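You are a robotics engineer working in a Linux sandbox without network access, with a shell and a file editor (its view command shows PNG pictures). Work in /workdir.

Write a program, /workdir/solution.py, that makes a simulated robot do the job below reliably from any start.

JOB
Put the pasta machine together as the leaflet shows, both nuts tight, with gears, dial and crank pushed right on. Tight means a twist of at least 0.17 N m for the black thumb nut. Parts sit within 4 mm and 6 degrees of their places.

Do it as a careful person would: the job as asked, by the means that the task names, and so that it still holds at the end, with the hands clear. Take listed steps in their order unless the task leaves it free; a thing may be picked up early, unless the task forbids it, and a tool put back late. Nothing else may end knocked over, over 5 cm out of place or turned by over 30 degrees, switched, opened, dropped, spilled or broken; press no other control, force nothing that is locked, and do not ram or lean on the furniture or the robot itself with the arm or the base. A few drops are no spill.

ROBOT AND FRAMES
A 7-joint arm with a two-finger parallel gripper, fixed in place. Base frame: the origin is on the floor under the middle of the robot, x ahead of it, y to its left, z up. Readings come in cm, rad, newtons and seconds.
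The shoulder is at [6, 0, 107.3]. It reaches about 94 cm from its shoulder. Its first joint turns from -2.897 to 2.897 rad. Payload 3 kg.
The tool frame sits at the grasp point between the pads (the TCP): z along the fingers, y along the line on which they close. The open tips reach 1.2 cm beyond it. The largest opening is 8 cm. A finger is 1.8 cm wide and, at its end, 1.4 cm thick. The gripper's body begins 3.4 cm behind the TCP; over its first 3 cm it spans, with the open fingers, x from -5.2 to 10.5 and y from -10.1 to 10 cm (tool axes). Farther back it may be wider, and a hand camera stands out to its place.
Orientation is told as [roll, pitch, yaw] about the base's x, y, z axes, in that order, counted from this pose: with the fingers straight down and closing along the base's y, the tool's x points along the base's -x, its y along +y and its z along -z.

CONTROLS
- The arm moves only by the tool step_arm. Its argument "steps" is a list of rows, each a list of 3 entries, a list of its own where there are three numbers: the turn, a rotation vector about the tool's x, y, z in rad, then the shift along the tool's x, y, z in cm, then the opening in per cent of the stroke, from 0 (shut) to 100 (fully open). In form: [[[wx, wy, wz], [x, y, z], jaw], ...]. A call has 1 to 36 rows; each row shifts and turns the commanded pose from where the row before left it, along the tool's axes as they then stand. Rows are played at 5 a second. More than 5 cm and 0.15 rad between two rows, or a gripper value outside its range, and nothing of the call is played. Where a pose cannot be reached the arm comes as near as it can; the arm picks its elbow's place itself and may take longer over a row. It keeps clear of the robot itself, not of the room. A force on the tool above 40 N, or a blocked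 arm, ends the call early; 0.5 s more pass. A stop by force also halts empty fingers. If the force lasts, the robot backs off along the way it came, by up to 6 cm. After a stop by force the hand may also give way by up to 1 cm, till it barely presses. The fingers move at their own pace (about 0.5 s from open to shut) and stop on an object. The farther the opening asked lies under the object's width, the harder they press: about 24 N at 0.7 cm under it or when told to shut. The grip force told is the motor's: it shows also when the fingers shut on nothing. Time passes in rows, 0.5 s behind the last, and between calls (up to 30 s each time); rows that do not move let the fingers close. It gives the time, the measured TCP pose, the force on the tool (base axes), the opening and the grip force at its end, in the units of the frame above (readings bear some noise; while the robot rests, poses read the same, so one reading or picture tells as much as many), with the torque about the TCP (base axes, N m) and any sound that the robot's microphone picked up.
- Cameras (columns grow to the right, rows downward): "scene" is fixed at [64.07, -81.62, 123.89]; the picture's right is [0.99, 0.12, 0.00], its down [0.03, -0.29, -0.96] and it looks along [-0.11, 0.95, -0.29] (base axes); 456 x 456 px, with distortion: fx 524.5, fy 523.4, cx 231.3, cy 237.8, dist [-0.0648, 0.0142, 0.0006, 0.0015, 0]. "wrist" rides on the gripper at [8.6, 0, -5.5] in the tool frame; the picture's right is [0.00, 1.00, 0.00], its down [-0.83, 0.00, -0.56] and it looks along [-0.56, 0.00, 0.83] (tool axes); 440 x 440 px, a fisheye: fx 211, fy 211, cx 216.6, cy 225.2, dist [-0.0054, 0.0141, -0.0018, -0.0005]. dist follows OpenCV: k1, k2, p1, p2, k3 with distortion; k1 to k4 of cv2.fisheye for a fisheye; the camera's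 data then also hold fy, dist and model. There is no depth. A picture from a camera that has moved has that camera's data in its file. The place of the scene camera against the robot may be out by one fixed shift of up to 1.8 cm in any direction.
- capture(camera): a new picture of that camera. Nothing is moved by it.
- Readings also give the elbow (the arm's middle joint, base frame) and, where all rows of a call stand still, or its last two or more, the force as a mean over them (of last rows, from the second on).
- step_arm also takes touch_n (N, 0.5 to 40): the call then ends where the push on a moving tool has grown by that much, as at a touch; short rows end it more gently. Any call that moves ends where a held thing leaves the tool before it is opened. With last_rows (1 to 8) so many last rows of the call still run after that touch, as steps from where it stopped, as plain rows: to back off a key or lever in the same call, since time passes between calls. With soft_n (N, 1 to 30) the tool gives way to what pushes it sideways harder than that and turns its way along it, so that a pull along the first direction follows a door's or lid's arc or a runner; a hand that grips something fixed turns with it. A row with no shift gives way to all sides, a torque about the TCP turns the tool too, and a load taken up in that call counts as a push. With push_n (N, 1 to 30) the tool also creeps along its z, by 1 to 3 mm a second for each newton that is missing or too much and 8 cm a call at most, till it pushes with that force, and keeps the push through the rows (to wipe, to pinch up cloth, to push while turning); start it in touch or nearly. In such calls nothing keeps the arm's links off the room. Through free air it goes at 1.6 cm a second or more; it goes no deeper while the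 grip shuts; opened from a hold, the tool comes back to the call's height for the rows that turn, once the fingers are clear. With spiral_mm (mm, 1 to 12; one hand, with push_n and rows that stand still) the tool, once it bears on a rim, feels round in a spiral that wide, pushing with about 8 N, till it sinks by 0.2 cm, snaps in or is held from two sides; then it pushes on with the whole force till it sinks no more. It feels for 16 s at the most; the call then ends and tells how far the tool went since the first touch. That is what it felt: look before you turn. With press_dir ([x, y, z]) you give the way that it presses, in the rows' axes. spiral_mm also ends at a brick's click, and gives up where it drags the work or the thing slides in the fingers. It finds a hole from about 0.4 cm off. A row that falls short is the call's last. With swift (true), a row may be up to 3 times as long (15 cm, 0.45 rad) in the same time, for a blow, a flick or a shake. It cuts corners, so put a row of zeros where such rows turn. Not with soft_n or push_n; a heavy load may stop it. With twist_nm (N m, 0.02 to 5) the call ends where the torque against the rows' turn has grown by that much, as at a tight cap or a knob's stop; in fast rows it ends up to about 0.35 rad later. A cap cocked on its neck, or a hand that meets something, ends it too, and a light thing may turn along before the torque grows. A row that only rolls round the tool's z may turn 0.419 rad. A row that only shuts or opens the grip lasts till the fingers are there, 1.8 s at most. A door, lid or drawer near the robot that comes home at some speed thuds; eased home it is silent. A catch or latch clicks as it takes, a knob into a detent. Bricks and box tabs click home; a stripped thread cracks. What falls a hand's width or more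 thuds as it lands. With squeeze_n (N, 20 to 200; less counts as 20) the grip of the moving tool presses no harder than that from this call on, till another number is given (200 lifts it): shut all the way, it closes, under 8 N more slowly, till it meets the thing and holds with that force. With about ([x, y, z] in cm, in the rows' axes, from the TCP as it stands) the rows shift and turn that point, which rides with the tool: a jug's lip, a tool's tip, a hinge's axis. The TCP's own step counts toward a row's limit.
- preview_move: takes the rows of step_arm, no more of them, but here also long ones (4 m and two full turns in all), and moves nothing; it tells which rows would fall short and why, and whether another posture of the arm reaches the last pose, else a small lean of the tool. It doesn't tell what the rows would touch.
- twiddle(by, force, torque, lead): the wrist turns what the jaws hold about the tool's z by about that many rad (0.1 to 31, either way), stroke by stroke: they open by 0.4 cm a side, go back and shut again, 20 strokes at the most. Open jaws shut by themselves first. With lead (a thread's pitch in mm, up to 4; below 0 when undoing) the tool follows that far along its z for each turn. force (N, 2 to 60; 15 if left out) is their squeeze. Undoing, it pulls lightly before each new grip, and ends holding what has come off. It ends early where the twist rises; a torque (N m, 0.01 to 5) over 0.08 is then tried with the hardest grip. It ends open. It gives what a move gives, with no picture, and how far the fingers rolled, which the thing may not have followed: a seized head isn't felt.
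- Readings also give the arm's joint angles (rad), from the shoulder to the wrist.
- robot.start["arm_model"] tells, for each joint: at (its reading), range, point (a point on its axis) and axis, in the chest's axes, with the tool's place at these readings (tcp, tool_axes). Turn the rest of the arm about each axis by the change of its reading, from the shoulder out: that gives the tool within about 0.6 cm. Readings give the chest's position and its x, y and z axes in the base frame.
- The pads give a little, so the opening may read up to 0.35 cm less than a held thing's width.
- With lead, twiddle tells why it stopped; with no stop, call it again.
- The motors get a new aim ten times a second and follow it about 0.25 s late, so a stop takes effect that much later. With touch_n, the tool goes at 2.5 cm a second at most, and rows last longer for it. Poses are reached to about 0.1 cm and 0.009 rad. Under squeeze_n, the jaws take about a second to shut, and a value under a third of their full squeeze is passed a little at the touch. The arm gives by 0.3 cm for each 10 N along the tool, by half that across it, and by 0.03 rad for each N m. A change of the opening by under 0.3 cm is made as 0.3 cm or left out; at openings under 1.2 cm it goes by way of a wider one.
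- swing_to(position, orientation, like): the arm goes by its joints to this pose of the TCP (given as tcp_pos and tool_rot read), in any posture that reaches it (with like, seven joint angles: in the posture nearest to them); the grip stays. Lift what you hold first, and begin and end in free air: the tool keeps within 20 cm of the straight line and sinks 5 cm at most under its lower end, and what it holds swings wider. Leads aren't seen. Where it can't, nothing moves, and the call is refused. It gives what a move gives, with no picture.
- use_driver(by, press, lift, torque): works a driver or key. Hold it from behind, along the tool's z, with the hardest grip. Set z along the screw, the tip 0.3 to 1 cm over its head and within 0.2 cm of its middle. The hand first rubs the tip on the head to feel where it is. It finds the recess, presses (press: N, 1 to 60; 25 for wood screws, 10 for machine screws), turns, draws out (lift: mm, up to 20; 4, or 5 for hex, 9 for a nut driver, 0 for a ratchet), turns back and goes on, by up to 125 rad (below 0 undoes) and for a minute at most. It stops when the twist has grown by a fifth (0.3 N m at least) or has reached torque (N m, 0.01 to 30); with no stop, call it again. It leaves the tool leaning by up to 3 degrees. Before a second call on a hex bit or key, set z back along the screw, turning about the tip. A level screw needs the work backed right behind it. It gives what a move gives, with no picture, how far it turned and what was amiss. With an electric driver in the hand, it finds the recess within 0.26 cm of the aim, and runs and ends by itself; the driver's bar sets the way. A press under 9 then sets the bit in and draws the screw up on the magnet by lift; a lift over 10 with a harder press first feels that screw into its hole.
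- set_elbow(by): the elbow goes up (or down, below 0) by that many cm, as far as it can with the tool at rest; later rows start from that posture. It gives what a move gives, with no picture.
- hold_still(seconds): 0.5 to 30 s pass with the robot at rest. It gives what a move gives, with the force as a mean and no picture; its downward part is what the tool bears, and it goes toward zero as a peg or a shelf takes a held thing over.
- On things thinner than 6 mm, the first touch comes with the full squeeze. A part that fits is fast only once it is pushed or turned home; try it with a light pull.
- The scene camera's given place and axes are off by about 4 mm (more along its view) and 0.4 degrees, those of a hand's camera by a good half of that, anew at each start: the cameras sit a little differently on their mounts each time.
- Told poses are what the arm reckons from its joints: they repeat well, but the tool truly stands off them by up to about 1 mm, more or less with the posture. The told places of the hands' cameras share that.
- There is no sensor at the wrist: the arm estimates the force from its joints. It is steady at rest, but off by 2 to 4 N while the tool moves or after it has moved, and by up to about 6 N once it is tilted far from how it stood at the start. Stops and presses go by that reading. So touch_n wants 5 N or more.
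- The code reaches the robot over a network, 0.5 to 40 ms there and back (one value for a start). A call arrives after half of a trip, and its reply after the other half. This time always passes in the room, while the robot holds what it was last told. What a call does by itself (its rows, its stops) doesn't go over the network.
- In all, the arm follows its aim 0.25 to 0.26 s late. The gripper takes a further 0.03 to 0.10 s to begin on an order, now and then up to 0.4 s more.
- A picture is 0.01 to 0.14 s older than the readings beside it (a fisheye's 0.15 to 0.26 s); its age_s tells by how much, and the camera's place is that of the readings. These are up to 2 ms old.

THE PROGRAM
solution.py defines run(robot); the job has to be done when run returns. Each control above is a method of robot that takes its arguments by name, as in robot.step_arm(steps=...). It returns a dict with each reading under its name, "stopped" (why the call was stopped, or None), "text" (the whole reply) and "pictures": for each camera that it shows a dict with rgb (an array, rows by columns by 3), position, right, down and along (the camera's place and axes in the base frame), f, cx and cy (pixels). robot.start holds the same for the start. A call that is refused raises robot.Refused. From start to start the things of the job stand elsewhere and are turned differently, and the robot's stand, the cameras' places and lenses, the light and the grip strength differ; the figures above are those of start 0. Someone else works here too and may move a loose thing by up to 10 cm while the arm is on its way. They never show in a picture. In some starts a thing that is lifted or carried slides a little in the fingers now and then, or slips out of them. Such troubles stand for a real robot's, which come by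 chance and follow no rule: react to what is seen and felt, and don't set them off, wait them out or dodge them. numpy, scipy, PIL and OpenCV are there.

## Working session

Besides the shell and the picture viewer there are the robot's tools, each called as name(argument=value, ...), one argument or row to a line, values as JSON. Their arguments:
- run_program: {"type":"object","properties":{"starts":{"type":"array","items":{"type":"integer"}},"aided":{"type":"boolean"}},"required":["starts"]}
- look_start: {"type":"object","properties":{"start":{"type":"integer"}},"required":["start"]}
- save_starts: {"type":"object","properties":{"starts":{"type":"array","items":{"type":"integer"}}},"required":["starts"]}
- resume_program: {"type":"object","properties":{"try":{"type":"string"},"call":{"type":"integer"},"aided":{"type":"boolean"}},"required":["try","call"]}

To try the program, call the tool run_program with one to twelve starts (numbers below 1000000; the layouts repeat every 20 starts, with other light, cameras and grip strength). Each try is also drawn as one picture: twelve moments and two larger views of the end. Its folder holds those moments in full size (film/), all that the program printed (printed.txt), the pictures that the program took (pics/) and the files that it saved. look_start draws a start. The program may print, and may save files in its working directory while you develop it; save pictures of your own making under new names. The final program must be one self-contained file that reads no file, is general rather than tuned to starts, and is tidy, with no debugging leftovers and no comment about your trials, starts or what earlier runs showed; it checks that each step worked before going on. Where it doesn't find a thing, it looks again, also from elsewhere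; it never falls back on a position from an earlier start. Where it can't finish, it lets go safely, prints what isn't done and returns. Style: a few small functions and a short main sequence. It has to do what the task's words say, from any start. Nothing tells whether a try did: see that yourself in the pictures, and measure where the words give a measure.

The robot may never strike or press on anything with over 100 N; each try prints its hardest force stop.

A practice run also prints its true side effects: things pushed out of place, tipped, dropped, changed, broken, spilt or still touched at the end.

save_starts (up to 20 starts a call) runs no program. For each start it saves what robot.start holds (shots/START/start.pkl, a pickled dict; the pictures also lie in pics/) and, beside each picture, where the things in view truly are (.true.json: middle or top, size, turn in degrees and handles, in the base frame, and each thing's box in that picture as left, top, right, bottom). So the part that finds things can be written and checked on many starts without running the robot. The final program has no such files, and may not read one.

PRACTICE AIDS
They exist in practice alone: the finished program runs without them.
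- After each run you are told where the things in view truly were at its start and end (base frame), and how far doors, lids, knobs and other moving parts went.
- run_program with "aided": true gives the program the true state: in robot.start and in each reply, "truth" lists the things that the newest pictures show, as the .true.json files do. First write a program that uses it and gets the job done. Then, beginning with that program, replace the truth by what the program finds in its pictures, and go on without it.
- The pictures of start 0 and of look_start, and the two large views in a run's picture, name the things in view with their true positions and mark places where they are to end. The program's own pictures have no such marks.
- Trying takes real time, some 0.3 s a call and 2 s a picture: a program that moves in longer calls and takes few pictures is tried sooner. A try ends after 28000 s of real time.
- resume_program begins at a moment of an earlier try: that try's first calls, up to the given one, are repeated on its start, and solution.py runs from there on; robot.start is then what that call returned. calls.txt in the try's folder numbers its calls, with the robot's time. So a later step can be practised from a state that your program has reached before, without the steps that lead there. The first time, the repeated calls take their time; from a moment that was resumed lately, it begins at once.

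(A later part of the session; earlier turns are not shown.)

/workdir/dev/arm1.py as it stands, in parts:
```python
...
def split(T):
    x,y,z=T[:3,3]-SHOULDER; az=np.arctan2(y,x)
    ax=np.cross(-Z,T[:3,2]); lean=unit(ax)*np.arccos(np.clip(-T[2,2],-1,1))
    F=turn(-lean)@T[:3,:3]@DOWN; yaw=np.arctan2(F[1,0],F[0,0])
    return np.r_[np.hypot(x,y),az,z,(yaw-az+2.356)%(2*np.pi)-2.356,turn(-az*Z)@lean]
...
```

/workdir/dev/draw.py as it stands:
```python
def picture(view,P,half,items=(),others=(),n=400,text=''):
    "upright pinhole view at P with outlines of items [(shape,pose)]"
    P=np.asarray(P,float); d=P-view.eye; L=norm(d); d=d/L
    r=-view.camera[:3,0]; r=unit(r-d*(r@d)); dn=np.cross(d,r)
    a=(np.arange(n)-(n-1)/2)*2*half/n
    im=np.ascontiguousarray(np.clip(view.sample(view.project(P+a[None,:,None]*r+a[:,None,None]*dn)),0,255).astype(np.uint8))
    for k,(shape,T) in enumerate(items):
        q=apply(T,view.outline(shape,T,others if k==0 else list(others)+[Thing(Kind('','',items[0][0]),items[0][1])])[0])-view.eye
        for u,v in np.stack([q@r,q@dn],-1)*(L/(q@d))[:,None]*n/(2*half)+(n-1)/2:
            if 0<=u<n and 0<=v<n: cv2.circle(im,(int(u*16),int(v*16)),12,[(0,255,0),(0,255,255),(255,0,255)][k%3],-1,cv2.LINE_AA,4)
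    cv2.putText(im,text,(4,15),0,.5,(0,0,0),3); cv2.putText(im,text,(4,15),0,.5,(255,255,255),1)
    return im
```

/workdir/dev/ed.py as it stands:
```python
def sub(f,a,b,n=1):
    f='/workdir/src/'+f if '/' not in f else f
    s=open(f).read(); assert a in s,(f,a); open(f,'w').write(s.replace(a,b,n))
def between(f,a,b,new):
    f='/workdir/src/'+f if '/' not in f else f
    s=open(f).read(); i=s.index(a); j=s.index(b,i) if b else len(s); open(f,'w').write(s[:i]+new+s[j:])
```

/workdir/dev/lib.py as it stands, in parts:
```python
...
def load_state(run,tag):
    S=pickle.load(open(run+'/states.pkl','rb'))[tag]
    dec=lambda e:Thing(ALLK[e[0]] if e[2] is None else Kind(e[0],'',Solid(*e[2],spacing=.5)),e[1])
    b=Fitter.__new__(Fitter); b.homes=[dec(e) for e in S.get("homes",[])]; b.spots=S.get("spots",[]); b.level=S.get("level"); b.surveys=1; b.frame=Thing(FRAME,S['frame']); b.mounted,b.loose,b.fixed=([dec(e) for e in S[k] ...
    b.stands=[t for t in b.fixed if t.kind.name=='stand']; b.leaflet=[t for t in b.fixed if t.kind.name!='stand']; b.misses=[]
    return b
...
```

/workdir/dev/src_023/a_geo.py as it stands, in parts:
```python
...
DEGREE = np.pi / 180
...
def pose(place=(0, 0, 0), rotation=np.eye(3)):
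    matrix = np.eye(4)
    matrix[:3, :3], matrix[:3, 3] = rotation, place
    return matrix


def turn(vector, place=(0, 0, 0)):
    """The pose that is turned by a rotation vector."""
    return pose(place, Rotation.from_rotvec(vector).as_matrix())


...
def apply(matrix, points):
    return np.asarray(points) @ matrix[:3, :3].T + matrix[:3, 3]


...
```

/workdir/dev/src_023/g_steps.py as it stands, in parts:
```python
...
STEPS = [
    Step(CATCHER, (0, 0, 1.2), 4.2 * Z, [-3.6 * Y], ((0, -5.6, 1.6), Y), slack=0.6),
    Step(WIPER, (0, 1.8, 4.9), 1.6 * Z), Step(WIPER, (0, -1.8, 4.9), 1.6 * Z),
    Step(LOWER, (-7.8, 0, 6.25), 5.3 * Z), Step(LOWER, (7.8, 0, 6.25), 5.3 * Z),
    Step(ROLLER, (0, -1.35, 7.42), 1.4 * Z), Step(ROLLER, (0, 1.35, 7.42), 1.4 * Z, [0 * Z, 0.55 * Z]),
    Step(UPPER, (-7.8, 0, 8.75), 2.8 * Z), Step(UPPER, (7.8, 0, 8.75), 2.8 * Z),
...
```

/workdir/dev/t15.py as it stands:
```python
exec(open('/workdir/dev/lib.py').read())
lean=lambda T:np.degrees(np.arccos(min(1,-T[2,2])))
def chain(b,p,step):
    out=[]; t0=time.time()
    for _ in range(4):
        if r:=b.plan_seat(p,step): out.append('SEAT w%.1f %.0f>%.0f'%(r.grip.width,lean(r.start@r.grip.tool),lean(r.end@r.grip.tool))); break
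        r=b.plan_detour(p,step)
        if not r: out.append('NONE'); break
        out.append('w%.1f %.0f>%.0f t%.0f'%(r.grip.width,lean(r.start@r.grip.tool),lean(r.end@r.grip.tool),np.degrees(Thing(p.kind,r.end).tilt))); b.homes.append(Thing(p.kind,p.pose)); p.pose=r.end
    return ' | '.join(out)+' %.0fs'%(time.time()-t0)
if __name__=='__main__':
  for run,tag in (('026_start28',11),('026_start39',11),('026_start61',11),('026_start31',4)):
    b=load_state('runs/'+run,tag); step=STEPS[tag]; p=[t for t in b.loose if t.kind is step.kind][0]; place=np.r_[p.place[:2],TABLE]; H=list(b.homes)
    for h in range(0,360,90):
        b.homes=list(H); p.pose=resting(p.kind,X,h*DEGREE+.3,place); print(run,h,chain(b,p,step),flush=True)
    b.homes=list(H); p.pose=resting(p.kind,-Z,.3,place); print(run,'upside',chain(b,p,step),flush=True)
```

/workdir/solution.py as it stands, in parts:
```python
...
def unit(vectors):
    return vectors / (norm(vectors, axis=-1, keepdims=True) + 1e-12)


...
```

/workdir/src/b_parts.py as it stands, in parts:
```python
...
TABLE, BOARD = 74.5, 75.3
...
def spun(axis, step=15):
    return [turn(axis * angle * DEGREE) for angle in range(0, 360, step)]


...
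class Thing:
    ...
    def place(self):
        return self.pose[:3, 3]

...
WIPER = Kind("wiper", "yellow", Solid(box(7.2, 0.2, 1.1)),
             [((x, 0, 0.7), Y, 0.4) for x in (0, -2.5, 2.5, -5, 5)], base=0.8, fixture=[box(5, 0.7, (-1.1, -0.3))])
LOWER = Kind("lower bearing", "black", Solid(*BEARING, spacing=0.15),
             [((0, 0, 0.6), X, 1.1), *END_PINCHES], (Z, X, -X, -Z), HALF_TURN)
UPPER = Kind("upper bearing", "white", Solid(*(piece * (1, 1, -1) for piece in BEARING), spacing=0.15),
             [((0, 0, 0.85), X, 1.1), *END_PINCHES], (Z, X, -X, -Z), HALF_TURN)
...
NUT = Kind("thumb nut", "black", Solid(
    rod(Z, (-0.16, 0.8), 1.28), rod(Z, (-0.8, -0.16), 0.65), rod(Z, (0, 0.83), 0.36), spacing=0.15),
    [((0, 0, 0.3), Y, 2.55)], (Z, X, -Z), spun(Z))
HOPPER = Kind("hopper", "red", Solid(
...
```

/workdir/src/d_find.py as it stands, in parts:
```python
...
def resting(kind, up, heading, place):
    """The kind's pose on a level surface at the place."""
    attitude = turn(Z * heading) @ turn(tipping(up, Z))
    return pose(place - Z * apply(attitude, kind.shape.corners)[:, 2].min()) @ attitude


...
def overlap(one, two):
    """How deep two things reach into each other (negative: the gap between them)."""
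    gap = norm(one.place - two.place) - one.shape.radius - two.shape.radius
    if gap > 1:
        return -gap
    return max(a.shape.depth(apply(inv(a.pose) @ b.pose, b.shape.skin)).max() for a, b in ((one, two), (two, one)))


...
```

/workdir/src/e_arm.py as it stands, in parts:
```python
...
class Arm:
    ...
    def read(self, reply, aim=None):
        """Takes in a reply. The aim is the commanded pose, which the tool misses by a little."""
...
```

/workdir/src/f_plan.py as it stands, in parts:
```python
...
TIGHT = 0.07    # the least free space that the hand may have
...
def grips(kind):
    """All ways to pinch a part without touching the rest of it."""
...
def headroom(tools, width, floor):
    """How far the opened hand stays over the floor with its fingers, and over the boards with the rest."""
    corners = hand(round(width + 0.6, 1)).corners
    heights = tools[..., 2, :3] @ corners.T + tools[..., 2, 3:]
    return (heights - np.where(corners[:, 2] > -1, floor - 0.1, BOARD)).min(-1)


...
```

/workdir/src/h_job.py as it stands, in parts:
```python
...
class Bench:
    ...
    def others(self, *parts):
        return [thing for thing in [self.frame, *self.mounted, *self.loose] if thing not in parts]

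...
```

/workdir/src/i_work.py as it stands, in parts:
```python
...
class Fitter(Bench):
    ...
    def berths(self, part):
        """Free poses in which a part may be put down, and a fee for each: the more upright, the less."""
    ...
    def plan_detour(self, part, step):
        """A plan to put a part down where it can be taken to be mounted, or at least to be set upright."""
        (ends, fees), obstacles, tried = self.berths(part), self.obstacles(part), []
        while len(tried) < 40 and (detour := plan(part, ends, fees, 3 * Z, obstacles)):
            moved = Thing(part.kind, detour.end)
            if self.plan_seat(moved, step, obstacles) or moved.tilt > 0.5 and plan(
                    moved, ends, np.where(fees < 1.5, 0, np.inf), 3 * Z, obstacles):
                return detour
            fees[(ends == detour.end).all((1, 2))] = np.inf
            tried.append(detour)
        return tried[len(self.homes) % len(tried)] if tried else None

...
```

```bash
cd /workdir; cat /tmp/bash_jobs.1000/c2a437285d79/stdout | tail -30; cat > dev/t16.py <<'P'
exec(open('/workdir/dev/lib.py').read())
lean=lambda T:np.degrees(np.arccos(min(1,-T[2,2])))
b=load_state('runs/026_start31',4); step=STEPS[4]; p=[t for t in b.loose if t.kind is step.kind][0]; place=np.r_[p.place[:2],TABLE]
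print(p.pose, b.spots, [(h.kind.name,h.place,h.tilt) for h in b.homes])
for kind in (LOWER,UPPER,NUT):
  for up in kind.ups:
    P=resting(kind,up,0,np.array([50,0,TABLE]))
    print(kind.name,up)
    for gi,g in enumerate(grips(kind)):
        T=P@g.tool
        if lean(T)<66 and headroom(T,g.width,TABLE)>TIGHT and g.tool[:3,1]@(X+Y)>0: print('   g%d w%.1f'%(gi,g.width),'z in part',g.tool[:3,2].round(2),'p',g.tool[:3,3].round(2),'lean %.0f head %.2f'%(lean(T),headroom(T,g.width,TABLE)))
P
python3 dev/t16.py | awk 'NR<200' | cut -c1-150 | head -150
```

```text
026_start28 0 SEAT w2.5 30>60 0s
026_start28 90 SEAT w2.5 45>45 1s
026_start28 180 SEAT w2.5 45>45 1s
026_start28 270 SEAT w2.5 45>45 1s
026_start28 upside w2.5 0>0 t180 | w2.5 0>0 t180 | w2.5 0>0 t180 | w2.5 0>0 t180 77s
026_start39 0 SEAT w2.5 30>60 1s
026_start39 90 SEAT w2.5 45>45 1s
026_start39 180 SEAT w2.5 45>45 1s
026_start39 270 SEAT w2.5 30>60 0s
026_start39 upside w2.5 0>0 t180 | w2.5 0>0 t180 | w2.5 0>0 t180 | w2.5 0>0 t180 86s
026_start61 0 SEAT w2.5 45>45 1s
026_start61 90 SEAT w2.5 45>45 1s
026_start61 180 w2.5 0>0 t90 | SEAT w2.5 30>60 2s
026_start61 270 w2.5 0>0 t90 | SEAT w2.5 30>60 1s
026_start61 upside w2.5 0>0 t180 | w2.5 0>0 t180 | w2.5 0>0 t180 | w2.5 0>0 t180 105s
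026_start31 0 w7.2 0>0 t90 | w7.2 0>0 t90 | w7.2 0>0 t90 | w7.2 0>0 t90 169s
026_start31 90 w7.2 0>0 t90 | w7.2 0>0 t90 | w7.2 0>0 t90 | w7.2 0>0 t90 185s
[[-0.009 -0.768  0.64  15.969]
 [ 0.007 -0.64  -0.768 37.832]
 [ 1.    -0.002  0.011 75.34 ]
 [ 0.     0.     0.     1.   ]] [array([54.42 , 26.341, 74.5  ]), array([44.42 ,  7.841, 74.5  ]), array([49.17 , 31.341, 74.5  ]), array([61.42 , 28.
lower bearing [0. 0. 1.]
   g52 w1.1 z in part [ 0.   -0.5  -0.87] p [-0.    0.15  0.86] lean 30 head 0.11
   g53 w1.1 z in part [ 0.   -0.5  -0.87] p [-0.    0.3   1.12] lean 30 head 0.37
   g54 w1.1 z in part [ 0.   -0.5  -0.87] p [-0.    0.4   1.29] lean 30 head 0.54
   g58 w1.1 z in part [ 0.   -0.26 -0.97] p [-0.    0.08  0.89] lean 15 head 0.83
   g59 w1.1 z in part [ 0.   -0.26 -0.97] p [-0.    0.16  1.18] lean 15 head 1.12
   g60 w1.1 z in part [ 0.   -0.26 -0.97] p [-0.    0.21  1.37] lean 15 head 1.31
   g64 w1.1 z in part [ 0. -0. -1.] p [-0.   0.   0.9] lean 0 head 1.03
   g65 w1.1 z in part [ 0. -0. -1.] p [-0.   0.   1.2] lean 0 head 1.33
   g66 w1.1 z in part [ 0. -0. -1.] p [-0.   0.   1.4] lean 0 head 1.53
   g70 w1.1 z in part [-0.    0.26 -0.97] p [ 0.   -0.08  0.89] lean 15 head 0.83
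   g71 w1.1 z in part [-0.    0.26 -0.97] p [ 0.   -0.16  1.18] lean 15 head 1.12
   g72 w1.1 z in part [-0.    0.26 -0.97] p [ 0.   -0.21  1.37] lean 15 head 1.31
   g76 w1.1 z in part [-0.    0.5  -0.87] p [ 0.   -0.15  0.86] lean 30 head 0.70
   g77 w1.1 z in part [-0.    0.5  -0.87] p [ 0.   -0.3   1.12] lean 30 head 0.96
   g78 w1.1 z in part [-0.    0.5  -0.87] p [ 0.   -0.4   1.29] lean 30 head 1.13
   g82 w1.1 z in part [-0.    0.71 -0.71] p [ 0.   -0.21  0.81] lean 45 head 0.66
   g83 w1.1 z in part [-0.    0.71 -0.71] p [ 0.   -0.42  1.02] lean 45 head 0.87
   g84 w1.1 z in part [-0.    0.71 -0.71] p [ 0.   -0.57  1.17] lean 45 head 1.01
   g190 w7.2 z in part [ 0.5   0.   -0.87] p [-0.4   0.    0.99] lean 30 head 0.24
   g194 w7.2 z in part [ 0.26  0.   -0.97] p [-0.08  0.    0.59] lean 15 head 0.53
   g195 w7.2 z in part [ 0.26  0.   -0.97] p [-0.16  0.    0.88] lean 15 head 0.82
   g196 w7.2 z in part [ 0.26  0.   -0.97] p [-0.21  0.    1.07] lean 15 head 1.01
   g200 w7.2 z in part [ 0.  0. -1.] p [-0.   0.   0.6] lean 0 head 0.73
   g201 w7.2 z in part [ 0.  0. -1.] p [-0.   0.   0.9] lean 0 head 1.03
   g202 w7.2 z in part [ 0.  0. -1.] p [-0.   0.   1.1] lean 0 head 1.23
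   g206 w7.2 z in part [-0.26  0.   -0.97] p [0.08 0.   0.59] lean 15 head 0.53
   g207 w7.2 z in part [-0.26  0.   -0.97] p [0.16 0.   0.88] lean 15 head 0.82
   g208 w7.2 z in part [-0.26  0.   -0.97] p [0.21 0.   1.07] lean 15 head 1.01
   g212 w7.2 z in part [-0.5   0.   -0.87] p [0.15 0.   0.56] lean 30 head 0.40
   g213 w7.2 z in part [-0.5   0.   -0.87] p [0.3  0.   0.82] lean 30 head 0.66
   g214 w7.2 z in part [-0.5   0.   -0.87] p [0.4  0.   0.99] lean 30 head 0.83
   g218 w7.2 z in part [-0.71  0.   -0.71] p [0.21 0.   0.51] lean 45 head 0.36
   g219 w7.2 z in part [-0.71  0.   -0.71] p [0.42 0.   0.72] lean 45 head 0.57
   g220 w7.2 z in part [-0.71  0.   -0.71] p [0.57 0.   0.87] lean 45 head 0.71
   g334 w7.2 z in part [ 0.5   0.   -0.87] p [-0.8   0.    0.99] lean 30 head 0.24
   g338 w7.2 z in part [ 0.26  0.   -0.97] p [-0.48  0.    0.59] lean 15 head 0.53
   g339 w7.2 z in part [ 0.26  0.   -0.97] p [-0.56  0.    0.88] lean 15 head 0.82
   g340 w7.2 z in part [ 0.26  0.   -0.97] p [-0.61  0.    1.07] lean 15 head 1.01
   g344 w7.2 z in part [ 0.  0. -1.] p [-0.4  0.   0.6] lean 0 head 0.73
   g345 w7.2 z in part [ 0.  0. -1.] p [-0.4  0.   0.9] lean 0 head 1.03
   g346 w7.2 z in part [ 0.  0. -1.] p [-0.4  0.   1.1] lean 0 head 1.23
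   g350 w7.2 z in part [-0.26  0.   -0.97] p [-0.32  0.    0.59] lean 15 head 0.53
   g351 w7.2 z in part [-0.26  0.   -0.97] p [-0.24  0.    0.88] lean 15 head 0.82
   g352 w7.2 z in part [-0.26  0.   -0.97] p [-0.19  0.    1.07] lean 15 head 1.01
   g356 w7.2 z in part [-0.5   0.   -0.87] p [-0.25  0.    0.56] lean 30 head 0.40
   g357 w7.2 z in part [-0.5   0.   -0.87] p [-0.1   0.    0.82] lean 30 head 0.66
   g358 w7.2 z in part [-0.5   0.   -0.87] p [0.   0.   0.99] lean 30 head 0.83
   g362 w7.2 z in part [-0.71  0.   -0.71] p [-0.19  0.    0.51] lean 45 head 0.36
   g363 w7.2 z in part [-0.71  0.   -0.71] p [0.02 0.   0.72] lean 45 head 0.57
   g364 w7.2 z in part [-0.71  0.   -0.71] p [0.17 0.   0.87] lean 45 head 0.71
   g478 w7.2 z in part [ 0.5   0.   -0.87] p [0.   0.   0.99] lean 30 head 0.24
   g482 w7.2 z in part [ 0.26  0.   -0.97] p [0.32 0.   0.59] lean 15 head 0.53
   g483 w7.2 z in part [ 0.26  0.   -0.97] p [0.24 0.   0.88] lean 15 head 0.82
   g484 w7.2 z in part [ 0.26  0.   -0.97] p [0.19 0.   1.07] lean 15 head 1.01
   g488 w7.2 z in part [ 0.  0. -1.] p [0.4 0.  0.6] lean 0 head 0.73
   g489 w7.2 z in part [ 0.  0. -1.] p [0.4 0.  0.9] lean 0 head 1.03
   g490 w7.2 z in part [ 0.  0. -1.] p [0.4 0.  1.1] lean 0 head 1.23
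   g494 w7.2 z in part [-0.26  0.   -0.97] p [0.48 0.   0.59] lean 15 head 0.53
   g495 w7.2 z in part [-0.26  0.   -0.97] p [0.56 0.   0.88] lean 15 head 0.82
   g496 w7.2 z in part [-0.26  0.   -0.97] p [0.61 0.   1.07] lean 15 head 1.01
   g500 w7.2 z in part [-0.5   0.   -0.87] p [0.55 0.   0.56] lean 30 head 0.40
   g501 w7.2 z in part [-0.5   0.   -0.87] p [0.7  0.   0.82] lean 30 head 0.66
   g502 w7.2 z in part [-0.5   0.   -0.87] p [0.8  0.   0.99] lean 30 head 0.83
   g506 w7.2 z in part [-0.71  0.   -0.71] p [0.61 0.   0.51] lean 45 head 0.36
   g507 w7.2 z in part [-0.71  0.   -0.71] p [0.82 0.   0.72] lean 45 head 0.57
   g508 w7.2 z in part [-0.71  0.   -0.71] p [0.97 0.   0.87] lean 45 head 0.71
lower bearing [1. 0. 0.]
   g231 w7.2 z in part [-0.97  0.   -0.26] p [0.58 0.   0.46] lean 15 head 0.11
   g232 w7.2 z in part [-0.97  0.   -0.26] p [0.77 0.   0.51] lean 15 head 0.30
   g237 w7.2 z in part [-1.  0. -0.] p [0.6 0.  0.3] lean 0 head 0.32
   g238 w7.2 z in part [-1.  0. -0.] p [0.8 0.  0.3] lean 0 head 0.52
   g243 w7.2 z in part [-0.97  0.    0.26] p [0.58 0.   0.14] lean 15 head 0.11
   g244 w7.2 z in part [-0.97  0.    0.26] p [0.77 0.   0.09] lean 15 head 0.30
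   g250 w7.2 z in part [-0.87  0.    0.5 ] p [ 0.69  0.   -0.1 ] lean 30 head 0.12
   g382 w7.2 z in part [-1.  0. -0.] p [0.4 0.  0.3] lean 0 head 0.12
   g518 w7.2 z in part [-0.97  0.   -0.26] p [0.69 0.   0.38] lean 15 head 0.22
   g519 w7.2 z in part [-0.97  0.   -0.26] p [0.98 0.   0.46] lean 15 head 0.51
   g520 w7.2 z in part [-0.97  0.   -0.26] p [1.17 0.   0.51] lean 15 head 0.70
   g524 w7.2 z in part [-1.  0. -0.] p [0.7 0.  0.3] lean 0 head 0.42
   g525 w7.2 z in part [-1.  0. -0.] p [1.  0.  0.3] lean 0 head 0.72
   g526 w7.2 z in part [-1.  0. -0.] p [1.2 0.  0.3] lean 0 head 0.92
   g530 w7.2 z in part [-0.97  0.    0.26] p [0.69 0.   0.22] lean 15 head 0.22
   g531 w7.2 z in part [-0.97  0.    0.26] p [0.98 0.   0.14] lean 15 head 0.51
   g532 w7.2 z in part [-0.97  0.    0.26] p [1.17 0.   0.09] lean 15 head 0.70
   g536 w7.2 z in part [-0.87  0.    0.5 ] p [0.66 0.   0.15] lean 30 head 0.09
   g537 w7.2 z in part [-0.87  0.    0.5 ] p [ 0.92  0.   -0.  ] lean 30 head 0.35
   g538 w7.2 z in part [-0.87  0.    0.5 ] p [ 1.09  0.   -0.1 ] lean 30 head 0.52
   g543 w7.2 z in part [-0.71  0.    0.71] p [ 0.82  0.   -0.12] lean 45 head 0.26
   g544 w7.2 z in part [-0.71  0.    0.71] p [ 0.97  0.   -0.27] lean 45 head 0.40
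lower bearing [-1. -0. -0.]
   g159 w7.2 z in part [0.97 0.   0.26] p [-0.58  0.    0.14] lean 15 head 0.11
   g160 w7.2 z in part [0.97 0.   0.26] p [-0.77  0.    0.09] lean 15 head 0.30
   g165 w7.2 z in part [1. 0. 0.] p [-0.6  0.   0.3] lean 0 head 0.32
   g166 w7.2 z in part [1. 0. 0.] p [-0.8  0.   0.3] lean 0 head 0.52
   g171 w7.2 z in part [ 0.97  0.   -0.26] p [-0.58  0.    0.46] lean 15 head 0.11
   g172 w7.2 z in part [ 0.97  0.   -0.26] p [-0.77  0.    0.51] lean 15 head 0.30
   g178 w7.2 z in part [ 0.87  0.   -0.5 ] p [-0.69  0.    0.7 ] lean 30 head 0.12
   g302 w7.2 z in part [0.97 0.   0.26] p [-0.69  0.    0.22] lean 15 head 0.22
   g303 w7.2 z in part [0.97 0.   0.26] p [-0.98  0.    0.14] lean 15 head 0.51
   g304 w7.2 z in part [0.97 0.   0.26] p [-1.17  0.    0.09] lean 15 head 0.70
   g308 w7.2 z in part [1. 0. 0.] p [-0.7  0.   0.3] lean 0 head 0.42
   g309 w7.2 z in part [1. 0. 0.] p [-1.   0.   0.3] lean 0 head 0.72
   g310 w7.2 z in part [1. 0. 0.] p [-1.2  0.   0.3] lean 0 head 0.92
   g314 w7.2 z in part [ 0.97  0.   -0.26] p [-0.69  0.    0.38] lean 15 head 0.22
   g315 w7.2 z in part [ 0.97  0.   -0.26] p [-0.98  0.    0.46] lean 15 head 0.51
   g316 w7.2 z in part [ 0.97  0.   -0.26] p [-1.17  0.    0.51] lean 15 head 0.70
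   g320 w7.2 z in part [ 0.87  0.   -0.5 ] p [-0.66  0.    0.45] lean 30 head 0.09
   g321 w7.2 z in part [ 0.87  0.   -0.5 ] p [-0.92  0.    0.6 ] lean 30 head 0.35
   g322 w7.2 z in part [ 0.87  0.   -0.5 ] p [-1.09  0.    0.7 ] lean 30 head 0.52
   g327 w7.2 z in part [ 0.71  0.   -0.71] p [-0.82  0.    0.72] lean 45 head 0.26
   g328 w7.2 z in part [ 0.71  0.   -0.71] p [-0.97  0.    0.87] lean 45 head 0.40
   g454 w7.2 z in part [1. 0. 0.] p [-0.4  0.   0.3] lean 0 head 0.12
lower bearing [-0. -0. -1.]
   g1 w1.1 z in part [0. 0. 1.] p [ 0.  0. -0.] lean 0 head 0.14
   g2 w1.1 z in part [0. 0. 1.] p [ 0.   0.  -0.2] lean 0 head 0.34
   g8 w1.1 z in part [ 0.   -0.26  0.97] p [-0.    0.21 -0.17] lean 15 head 0.12
   g124 w1.1 z in part [-0.    0.26  0.97] p [ 0.   -0.21 -0.17] lean 15 head 0.12
   g128 w7.2 z in part [0. 0. 1.] p [0. 0. 0.] lean 0 head 0.12
   g129 w7.2 z in part [0. 0. 1.] p [ 0.   0.  -0.3] lean 0 head 0.42
   g130 w7.2 z in part [0. 0. 1.] p [ 0.   0.  -0.5] lean 0 head 0.62
   g135 w7.2 z in part [0.26 0.   0.97] p [-0.16  0.   -0.28] lean 15 head 0.21
   g136 w7.2 z in part [0.26 0.   0.97] p [-0.21  0.   -0.47] lean 15 head 0.41
   g142 w7.2 z in part [0.5  0.   0.87] p [-0.4   0.   -0.39] lean 30 head 0.23
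   g148 w7.2 z in part [0.71 0.   0.71] p [-0.57  0.   -0.27] lean 45 head 0.11
   g267 w7.2 z in part [-0.26  0.    0.97] p [ 0.16  0.   -0.28] lean 15 head 0.21
   g268 w7.2 z in part [-0.26  0.    0.97] p [ 0.21  0.   -0.47] lean 15 head 0.41
   g272 w7.2 z in part [0. 0. 1.] p [-0.4  0.   0. ] lean 0 head 0.12
   g273 w7.2 z in part [0. 0. 1.] p [-0.4  0.  -0.3] lean 0 head 0.42
   g274 w7.2 z in part [0. 0. 1.] p [-0.4  0.  -0.5] lean 0 head 0.62
   g279 w7.2 z in part [0.26 0.   0.97] p [-0.56  0.   -0.28] lean 15 head 0.21
   g280 w7.2 z in part [0.26 0.   0.97] p [-0.61  0.   -0.47] lean 15 head 0.41
   g286 w7.2 z in part [0.5  0.   0.87] p [-0.8   0.   -0.39] lean 30 head 0.23
   g292 w7.2 z in part [0.71 0.   0.71] p [-0.97  0.   -0.27] lean 45 head 0.11
   g411 w7.2 z in part [-0.26  0.    0.97] p [-0.24  0.   -0.28] lean 15 head 0.21
   g412 w7.2 z in part [-0.26  0.    0.97] p [-0.19  0.   -0.47] lean 15 head 0.41
   g416 w7.2 z in part [0. 0. 1.] p [0.4 0.  0. ] lean 0 head 0.12
   g417 w7.2 z in part [0. 0. 1.] p [ 0.4  0.  -0.3] lean 0 head 0.42
   g418 w7.2 z in part [0. 0. 1.] p [ 0.4  0.  -0.5] lean 0 head 0.62
   g423 w7.2 z in part [0.26 0.   0.97] p [ 0.24  0.   -0.28] lean 15 head 0.21
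   g424 w7.2 z in part [0.26 0.   0.97] p [ 0.19  0.   -0.47] lean 15 head 0.41
   g430 w7.2 z in part [0.5  0.   0.87] p [ 0.    0.   -0.39] lean 30 head 0.23
   g436 w7.2 z in part [0.71 0.   0.71] p [-0.17  0.   -0.27] lean 45 head 0.11
   g555 w7.2 z in part [-0.26  0.    0.97] p [ 0.56  0.   -0.28] lean 15 head 0.21
   g556 w7.2 z in part [-0.26  0.    0.97] p [ 0.61  0.   -0.47] lean 15 head 0.41
upper bearing [0. 0. 1.]/workdir/dev/t16.py:2: RuntimeWarning: invalid value encountered in arccos
  lean=lambda T:np.degrees(np.arccos(min(1,-T[2,2])))
```

```bash
cd /workdir; python3 - <<'P'
exec(open('/workdir/dev/ed.py').read())
between('src/i_work.py','    def berths(self, part):','    def plan_detour(self, part, step):','''    def berths(self, part):
        """Free poses in which a part may be put down, and a fee for each: the more upright, the less.

        The hand can't turn a part by a full quarter on the table, so it may let go of it a little aslant.
        """
        def free(place, things, gap):
            return all(overlap(Thing(kind, pose(lift * Z) @ place), thing) < -gap for thing in things for lift in (0, 1.5, 3))

        kind, obstacles = part.kind, self.obstacles(part)
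        options = [(home.pose @ twin, 0.0) for home in self.homes for twin in kind.twins if home.kind is kind
                   and home.tilt < 0.3 and norm(home.place - part.place) > 2 and free(home.pose, self.others(part), -0.1)]
        slants = (0, -0.262, 0.262) if part.tilt > 0.5 else (0,)
        for spot, up, heading in product(self.spots * (kind is not WIPER), kind.ups, np.arange(8) * np.pi / 4):
            level = Thing(kind, resting(kind, up, heading, spot))
            if level.tilt < part.tilt + 0.5 and free(level.pose, obstacles, 0.4):
                options += [(resting(kind, apply(turn(Y * slant), up), heading, spot), 0.5 + 2 * level.tilt + abs(slant))
                            for slant in slants]
        return map(np.array, zip(*options or [(part.pose, np.inf)]))

''')
P
cat dev/ed.py; grep -n "def plan_detour" src/i_work.py; cat > dev/t16.py <<'P'
exec(open('/workdir/dev/t15.py').read().split("if __name__")[0])
for run,tag in (('026_start31',4),('026_start28',11)):
    b=load_state('runs/'+run,tag); step=STEPS[tag]; p=[t for t in b.loose if t.kind is step.kind][0]; place=np.r_[p.place[:2],TABLE]; H=list(b.homes)
    if tag==4:
      for h in range(0,360,90):
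        b.homes=list(H); p.pose=resting(p.kind,X,h*DEGREE+.3,place); print(run,h,chain(b,p,step),flush=True)
    b.homes=list(H); p.pose=resting(p.kind,-Z,.3,place); print(run,'upside',chain(b,p,step),flush=True)
P
timeout 500 python3 dev/t16.py 2>&1 | tail
```

```text
def sub(f,a,b,n=1):
    f='/workdir/src/'+f if '/' not in f else f
    s=open(f).read(); assert a in s,(f,a); open(f,'w').write(s.replace(a,b,n))
def between(f,a,b,new):
    f='/workdir/src/'+f if '/' not in f else f
    s=open(f).read(); i=s.index(a); j=s.index(b,i) if b else len(s); open(f,'w').write(s[:i]+new+s[j:])
38:    def plan_detour(self, part, step):
026_start31 0 w7.2 45>30 t15 | SEAT w1.1 15>0 1s
026_start31 90 w7.2 0>0 t90 | w7.2 45>30 t15 | SEAT w1.1 15>0 8s
026_start31 180 w7.2 0>0 t90 | w7.2 45>30 t15 | SEAT w1.1 15>0 4s
026_start31 270 w7.2 45>30 t15 | SEAT w1.1 15>0 1s
026_start31 upside w7.2 45>30 t105 | w7.2 0>15 t90 | w7.2 45>30 t15 | SEAT w1.1 15>0 172s
026_start28 upside w2.5 0>0 t180 | w2.5 0>0 t180 | w2.5 0>0 t180 | w2.5 0>0 t180 173s
```

```bash
cd /workdir; python3 - <<'P'
exec(open('/workdir/dev/ed.py').read())
sub('b_parts.py','[((0, 0, 0.3), Y, 2.55)], (Z, X, -Z), spun(Z))','[((0, 0, 0.3), Y, 2.55), ((0, 0, -0.1), Y, 2.55)], (Z, X, -Z), spun(Z))')
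sub('i_work.py','len(tried) < 40','len(tried) < 24')
P
grep -l twiddle runs/*/calls.txt; grep -h -i "twiddle\|stroke" runs/*/printed.txt | cut -c1-400 | head -20; ls runs/026_start28; grep -n "TWIST" -B3 runs/026_start28/log.txt | cut -c1-170 | tail -50
```

```text
runs/020_start22/calls.txt
calls.txt
film
film.png
log.txt
pics
printed.txt
sheet0.jpg
sheet1.jpg
sheet2.jpg
sheet3.jpg
sheet4.jpg
solution.py
states.pkl
views.pkl
466-   445 t1021 3  [50.21 31.69 86.81] F [ 0.4 -1.   1.3] w 3.59 0.0  q [-0.14  0.42  0.74  2.23 -0.48  0.65 -2.77]
467-   446 t1022 3  [50.22 31.69 86.81] F [0.6 0.1 1.4] w 3.59 0.0  q [-0.13  0.42  0.74  2.23 -0.47  0.65 -2.73]
468-   447 t1023 3  [50.21 31.69 86.86] F [ 0.4 -1.4  0.6] w 3.59 0.0  q [-0.12  0.42  0.73  2.23 -0.46  0.65 -2.7 ]
469: TWIST 0.03 w3.59
--
521-   499 t1129 3  [50.19 31.68 86.81] F [-2.4 -0.8  1.4] w 2.33 43.4  q [ 0.58  0.31  0.04  2.24 -0.02  0.59  1.16]
522-   500 t1130 3  [50.19 31.68 86.81] F [-2.1 -1.8  2.2] w 2.33 43.2  q [ 0.59  0.31  0.03  2.24 -0.02  0.6   1.2 ]
523-   501 t1131 3  [50.19 31.68 86.81] F [0.5 0.5 0. ] w 2.33 43.2  q [ 0.59  0.31  0.03  2.24 -0.02  0.59  1.23]
524: TWIST 0.04 w2.33
--
535-   512 t1146 3  [50.22 31.68 86.88] F [-2.5 -2.6  2.1] w 2.29 43.6  q [-0.02  0.38  0.63  2.24 -0.39  0.62 -2.21]
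536-   513 t1148 3  [50.22 31.68 86.88] F [-1.2 -1.2  0. ] w 2.29 43.3  q [-0.02  0.38  0.63  2.24 -0.39  0.62 -2.17]
537-   514 t1148 3  [50.21 31.68 86.88] F [-2.7 -2.7  2.4] w 2.29 43.2  q [-0.01  0.38  0.62  2.24 -0.38  0.62 -2.14]
538: TWIST 0.26 w2.29
--
549-   525 t1162 3  [50.21 31.68 86.87] F [-1.1 -0.8  0.9] w 2.29 42.5  q [-0.14  0.42  0.74  2.23 -0.48  0.65 -2.75]
550-   526 t1163 3  [50.21 31.68 86.87] F [-1.3 -0.8  0.5] w 2.29 42.9  q [-0.13  0.42  0.74  2.23 -0.47  0.64 -2.72]
551-   527 t1164 3  [50.21 31.68 86.87] F [-0.8 -1.2  0.1] w 2.29 43.1  q [-0.13  0.41  0.73  2.23 -0.47  0.64 -2.68]
552: TWIST 0.28 w2.29
--
563-   538 t1177 3  [50.2  31.67 86.84] F [-1.1 -0.8  0.5] w 2.33 42.9  q [-0.09  0.41  0.7   2.23 -0.43  0.64 -2.47]
564-   539 t1178 3  [50.2  31.67 86.84] F [0.6 0.2 0.6] w 2.33 42.9  q [-0.08  0.4   0.69  2.23 -0.43  0.64 -2.43]
565-   540 t1180 3  [50.2  31.67 86.84] F [-2.6 -2.8  3.2] w 2.37 43.0  q [-0.07  0.4   0.68  2.23 -0.42  0.64 -2.4 ]
566: TWIST 0.44 w2.37
567: TWIST extra
--
572-   545 t1185 3  [50.19 31.66 86.83] F [-1.9 -4.1  1.1] w 2.41 43.2  q [-0.04  0.39  0.65  2.23 -0.4   0.63 -2.21]
573-   546 t1186 3  [50.19 31.66 86.83] F [-0.3 -2.5  0.2] w 2.41 43.4  q [-0.03  0.39  0.64  2.23 -0.39  0.63 -2.17]
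574-   547 t1187 3  [50.19 31.66 86.83] F [-0.8 -3.   0.1] w 2.41 42.9  q [-0.03  0.39  0.63  2.23 -0.39  0.63 -2.14]
575: TWIST 0.34 w2.41
--
581-   553 t1194 3  [50.18 31.63 86.81] F [-2.5 -0.9  0.9] w 2.33 43.4  q [ 0.14  0.35  0.47  2.24 -0.27  0.61 -1.23]
582-   554 t1195 3  [50.17 31.65 86.81] F [-6.3 -2.4  2.4] w 2.33 42.9  q [ 0.15  0.35  0.46  2.24 -0.26  0.61 -1.19]
583-   555 t1196 3  [50.19 31.62 86.79] F [-1.4 -2.6  1.1] w 2.33 42.9  q [ 0.15  0.35  0.45  2.24 -0.26  0.61 -1.16]
584: TWIST 0.41 w2.33
```

```bash
cd /workdir; sed -i "s/(('026_start31',4),('026_start28',11))/(('026_start28',11),)/" dev/t16.py; timeout 500 python3 dev/t16.py 2>&1 | tail
```

```text
026_start28 upside w2.5 0>0 t180 | w2.5 0>0 t180 | w2.5 0>0 t180 | w2.5 0>0 t180 183s
```

```bash
cd /workdir; grep -n twiddle runs/020_start22/calls.txt | cut -c1-600; grep -n -i "twid" runs/020_start22/log.txt runs/020_start22/solution.py | cut -c1-500; cat > dev/t17.py <<'P'
exec(open('/workdir/dev/lib.py').read())
lean=lambda T:np.degrees(np.arccos(min(1,-T[2,2])))
for kind in (NUT,):
  for gi,g in enumerate(grips(kind)):
    o=[]
    for up in (-Z,unit(X-0.27*Z),unit(-X-0.27*Z)):
        T=resting(kind,up,0,np.array([50,0,TABLE]))@g.tool
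        o.append((round(lean(T)),round(float(headroom(T,g.width,TABLE)),2)))
    if o[0][0]<50 and min(o[1][0],o[2][0])<50: print(gi,g.tool[:3,2].round(2),g.tool[:3,3].round(2),o)
P
python3 dev/t17.py 2>/dev/null
```

```text
310:310 738.4 s twiddle
311:311 807.0 s twiddle
312:312 873.4 s twiddle
313:313 897.7 s twiddle
356:356 1062.9 s twiddle
357:357 1130.3 s twiddle
358:358 1194.9 s twiddle
359:359 1255.9 s twiddle
360:360 1324.9 s twiddle
361:361 1397.3 s twiddle
runs/020_start22/log.txt:318:   310 twiddle {'by': 31, 'torque': 0.3, 'lead': 1.0} ['clock: 738.4', 'tcp_pos: [42.75, 25.93, 87.42]', 'tool_rot: [0.0, 0.007, -1.946]', 'contact_force: [-0.1, -0.2, 0.5]', 'mean force: [-0.17, -0.24, 0.43]', 'wrist_torque: [0.01, -0.1, -0.04]', 'width: 3.83', 'grasp_force: 0.1', 'fingers rolled: 18.85', 'strokes: 7']
runs/020_start22/log.txt:319:   311 twiddle {'by': 31, 'torque': 0.3, 'lead': 1.0} ['clock: 807.0', 'tcp_pos: [42.76, 25.9, 87.22]', 'tool_rot: [0.0, 0.004, -1.95]', 'contact_force: [-0.6, -1.3, 0.7]', 'mean force: [-0.54, -1.24, 0.69]', 'wrist_torque: [0.23, -0.08, 0.05]', 'width: 3.83', 'grasp_force: 0.1', 'fingers rolled: 18.85', 'strokes: 7']
runs/020_start22/log.txt:320:   312 twiddle {'by': 31, 'torque': 0.3, 'lead': 1.0} ['clock: 873.4', 'tcp_pos: [42.64, 25.89, 87.37]', 'tool_rot: [0.0, -0.009, -1.953]', 'contact_force: [-0.3, -0.7, 0.6]', 'mean force: [-0.23, -0.88, 0.52]', 'wrist_torque: [0.09, -0.04, 0.11]', 'width: 3.66', 'grasp_force: 0.0', 'fingers rolled: 15.708', 'strokes: 6']
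runs/020_start22/log.txt:321:   313 twiddle {'by': 31, 'torque': 0.3, 'lead': 1.0} ['clock: 897.7', 'tcp_pos: [42.7, 25.86, 87.5]', 'tool_rot: [0.0, -0.014, -1.265]', 'contact_force: [0.4, -0.5, 1.3]', 'mean force: [0.25, -0.47, 1.36]', 'wrist_torque: [0.04, 0.05, 0.14]', 'width: 3.69', 'grasp_force: 0.0', 'fingers rolled: 2.566', 'strokes: 3', 'stopped: the twist at the wrist rose to the torque asked for']
runs/020_start22/log.txt:365:   356 twiddle {'by': 31, 'torque': 0.3, 'lead': 1.0} ['clock: 1062.9', 'tcp_pos: [31.18, 39.15, 86.78]', 'tool_rot: [0.004, 0.007, 0.658]', 'contact_force: [0.3, -0.6, 0.6]', 'mean force: [0.07, -0.7, 0.73]', 'wrist_torque: [0.06, 0.08, -0.01]', 'width: 3.84', 'grasp_force: 0.0', 'fingers rolled: 16.232', 'strokes: 6']
runs/020_start22/log.txt:366:   357 twiddle {'by': 31, 'torque': 0.3, 'lead': 1.0} ['clock: 1130.3', 'tcp_pos: [31.09, 39.1, 86.53]', 'tool_rot: [0.005, 0.011, 0.3]', 'contact_force: [0.0, -0.5, 1.5]', 'mean force: [-0.16, -0.65, 1.48]', 'wrist_torque: [0.05, -0.09, 0.07]', 'width: 3.81', 'grasp_force: 0.1', 'fingers rolled: 16.074', 'strokes: 6']
runs/020_start22/log.txt:367:   358 twiddle {'by': 31, 'torque': 0.3, 'lead': 1.0} ['clock: 1194.9', 'tcp_pos: [31.15, 39.06, 86.63]', 'tool_rot: [-0.003, 0.002, -2.635]', 'contact_force: [-0.1, -0.3, 0.8]', 'mean force: [-0.14, -0.39, 0.79]', 'wrist_torque: [0.05, -0.03, 0.0]', 'width: 3.76', 'grasp_force: 0.0', 'fingers rolled: 12.357', 'strokes: 5']
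runs/020_start22/log.txt:368:   359 twiddle {'by': 31, 'torque': 0.3, 'lead': 1.0} ['clock: 1255.9', 'tcp_pos: [31.04, 39.04, 86.78]', 'tool_rot: [-0.012, -0.006, 3.096]', 'contact_force: [-1.5, -0.6, 0.5]', 'mean force: [-1.56, -0.56, 0.5]', 'wrist_torque: [0.07, -0.13, -0.03]', 'width: 3.67', 'grasp_force: 0.1', 'fingers rolled: 13.142', 'strokes: 5']
runs/020_start22/log.txt:369:   360 twiddle {'by': 31, 'torque': 0.3, 'lead': 1.0} ['clock: 1324.9', 'tcp_pos: [30.97, 39.07, 86.91]', 'tool_rot: [-0.017, -0.024, 2.508]', 'contact_force: [-0.3, 0.6, 1.2]', 'mean force: [-0.24, 0.62, 1.21]', 'wrist_torque: [-0.1, 0.0, 0.05]', 'width: 3.71', 'grasp_force: 0.1', 'fingers rolled: 13.16', 'strokes: 7']
runs/020_start22/log.txt:370:   361 twiddle {'by': 31, 'torque': 0.3, 'lead': 1.0} ['clock: 1397.3', 'tcp_pos: [31.07, 39.01, 86.97]', 'tool_rot: [-0.019, -0.035, 2.446]', 'contact_force: [-0.3, -0.7, 1.4]', 'mean force: [-0.26, -0.68, 1.37]', 'wrist_torque: [-0.04, -0.05, 0.17]', 'width: 3.77', 'grasp_force: 0.0', 'fingers rolled: 15.778', 'strokes: 6']
runs/020_start22/solution.py:1062:            reply = self.arm.robot.twiddle(by=31, torque=0.3, lead=1.0)
12 [0.5  0.   0.87] [-0.15  0.    0.04] [(30, -0.61), (105, -12.05), (45, -3.3)]
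13 [0.5  0.   0.87] [-0.3   0.   -0.22] [(30, -0.35), (105, -12.13), (45, -3.09)]
14 [0.5  0.   0.87] [-0.4   0.   -0.39] [(30, -0.17), (105, -12.18), (45, -2.95)]
15 [0.5  0.   0.87] [-0.15  0.    0.04] [(30, -1.19), (105, -12.05), (45, 0.19)]
16 [0.5  0.   0.87] [-0.3   0.   -0.22] [(30, -0.93), (105, -12.13), (45, 0.41)]
17 [0.5  0.   0.87] [-0.4   0.   -0.39] [(30, -0.76), (105, -12.18), (45, 0.55)]
18 [0.71 0.   0.71] [-0.21  0.    0.09] [(45, -0.65), (120, -18.87), (30, -0.33)]
19 [0.71 0.   0.71] [-0.42  0.   -0.12] [(45, -0.44), (120, -19.02), (30, -0.07)]
20 [0.71 0.   0.71] [-0.57  0.   -0.27] [(45, -0.3), (120, -19.12), (30, 0.1)]
21 [0.71 0.   0.71] [-0.21  0.    0.09] [(45, -4.16), (120, -18.87), (30, 0.24)]
22 [0.71 0.   0.71] [-0.42  0.   -0.12] [(45, -3.95), (120, -19.02), (30, 0.5)]
23 [0.71 0.   0.71] [-0.57  0.   -0.27] [(45, -3.81), (120, -19.12), (30, 0.67)]
126 [-0.71  0.    0.71] [0.21 0.   0.09] [(45, -4.16), (30, 0.24), (120, -18.87)]
127 [-0.71  0.    0.71] [ 0.42  0.   -0.12] [(45, -3.95), (30, 0.5), (120, -19.02)]
128 [-0.71  0.    0.71] [ 0.57  0.   -0.27] [(45, -3.81), (30, 0.67), (120, -19.12)]
129 [-0.71  0.    0.71] [0.21 0.   0.09] [(45, -0.65), (30, -0.33), (120, -18.87)]
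130 [-0.71  0.    0.71] [ 0.42  0.   -0.12] [(45, -0.44), (30, -0.07), (120, -19.02)]
131 [-0.71  0.    0.71] [ 0.57  0.   -0.27] [(45, -0.3), (30, 0.1), (120, -19.12)]
132 [-0.5   0.    0.87] [0.15 0.   0.04] [(30, -1.19), (45, 0.19), (105, -12.05)]
133 [-0.5   0.    0.87] [ 0.3   0.   -0.22] [(30, -0.93), (45, 0.41), (105, -12.13)]
134 [-0.5   0.    0.87] [ 0.4   0.   -0.39] [(30, -0.76), (45, 0.55), (105, -12.18)]
135 [-0.5   0.    0.87] [0.15 0.   0.04] [(30, -0.61), (45, -3.3), (105, -12.05)]
136 [-0.5   0.    0.87] [ 0.3   0.   -0.22] [(30, -0.35), (45, -3.09), (105, -12.13)]
137 [-0.5   0.    0.87] [ 0.4   0.   -0.39] [(30, -0.17), (45, -2.95), (105, -12.18)]
156 [0.5  0.   0.87] [-0.15  0.   -0.36] [(30, -0.21), (105, -11.95), (45, -3.2)]
157 [0.5  0.   0.87] [-0.3   0.   -0.62] [(30, 0.05), (105, -12.03), (45, -2.99)]
158 [0.5  0.   0.87] [-0.4   0.   -0.79] [(30, 0.23), (105, -12.08), (45, -2.84)]
159 [0.5  0.   0.87] [-0.15  0.   -0.36] [(30, -0.79), (105, -11.95), (45, 0.3)]
160 [0.5  0.   0.87] [-0.3   0.   -0.62] [(30, -0.53), (105, -12.03), (45, 0.51)]
161 [0.5  0.   0.87] [-0.4   0.   -0.79] [(30, -0.36), (105, -12.08), (45, 0.65)]
162 [0.71 0.   0.71] [-0.21  0.   -0.31] [(45, -0.25), (120, -18.76), (30, -0.23)]
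163 [0.71 0.   0.71] [-0.42  0.   -0.52] [(45, -0.04), (120, -18.91), (30, 0.03)]
164 [0.71 0.   0.71] [-0.57  0.   -0.67] [(45, 0.1), (120, -19.01), (30, 0.21)]
165 [0.71 0.   0.71] [-0.21  0.   -0.31] [(45, -3.76), (120, -18.76), (30, 0.34)]
166 [0.71 0.   0.71] [-0.42  0.   -0.52] [(45, -3.55), (120, -18.91), (30, 0.6)]
167 [0.71 0.   0.71] [-0.57  0.   -0.67] [(45, -3.41), (120, -19.01), (30, 0.78)]
270 [-0.71  0.    0.71] [ 0.21  0.   -0.31] [(45, -3.76), (30, 0.34), (120, -18.76)]
271 [-0.71  0.    0.71] [ 0.42  0.   -0.52] [(45, -3.55), (30, 0.6), (120, -18.91)]
272 [-0.71  0.    0.71] [ 0.57  0.   -0.67] [(45, -3.41), (30, 0.78), (120, -19.01)]
273 [-0.71  0.    0.71] [ 0.21  0.   -0.31] [(45, -0.25), (30, -0.23), (120, -18.76)]
274 [-0.71  0.    0.71] [ 0.42  0.   -0.52] [(45, -0.04), (30, 0.03), (120, -18.91)]
275 [-0.71  0.    0.71] [ 0.57  0.   -0.67] [(45, 0.1), (30, 0.21), (120, -19.01)]
276 [-0.5   0.    0.87] [ 0.15  0.   -0.36] [(30, -0.79), (45, 0.3), (105, -11.95)]
277 [-0.5   0.    0.87] [ 0.3   0.   -0.62] [(30, -0.53), (45, 0.51), (105, -12.03)]
278 [-0.5   0.    0.87] [ 0.4   0.   -0.79] [(30, -0.36), (45, 0.65), (105, -12.08)]
279 [-0.5   0.    0.87] [ 0.15  0.   -0.36] [(30, -0.21), (45, -3.2), (105, -11.95)]
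280 [-0.5   0.    0.87] [ 0.3   0.   -0.62] [(30, 0.05), (45, -2.99), (105, -12.03)]
281 [-0.5   0.    0.87] [ 0.4   0.   -0.79] [(30, 0.23), (45, -2.84), (105, -12.08)]
```

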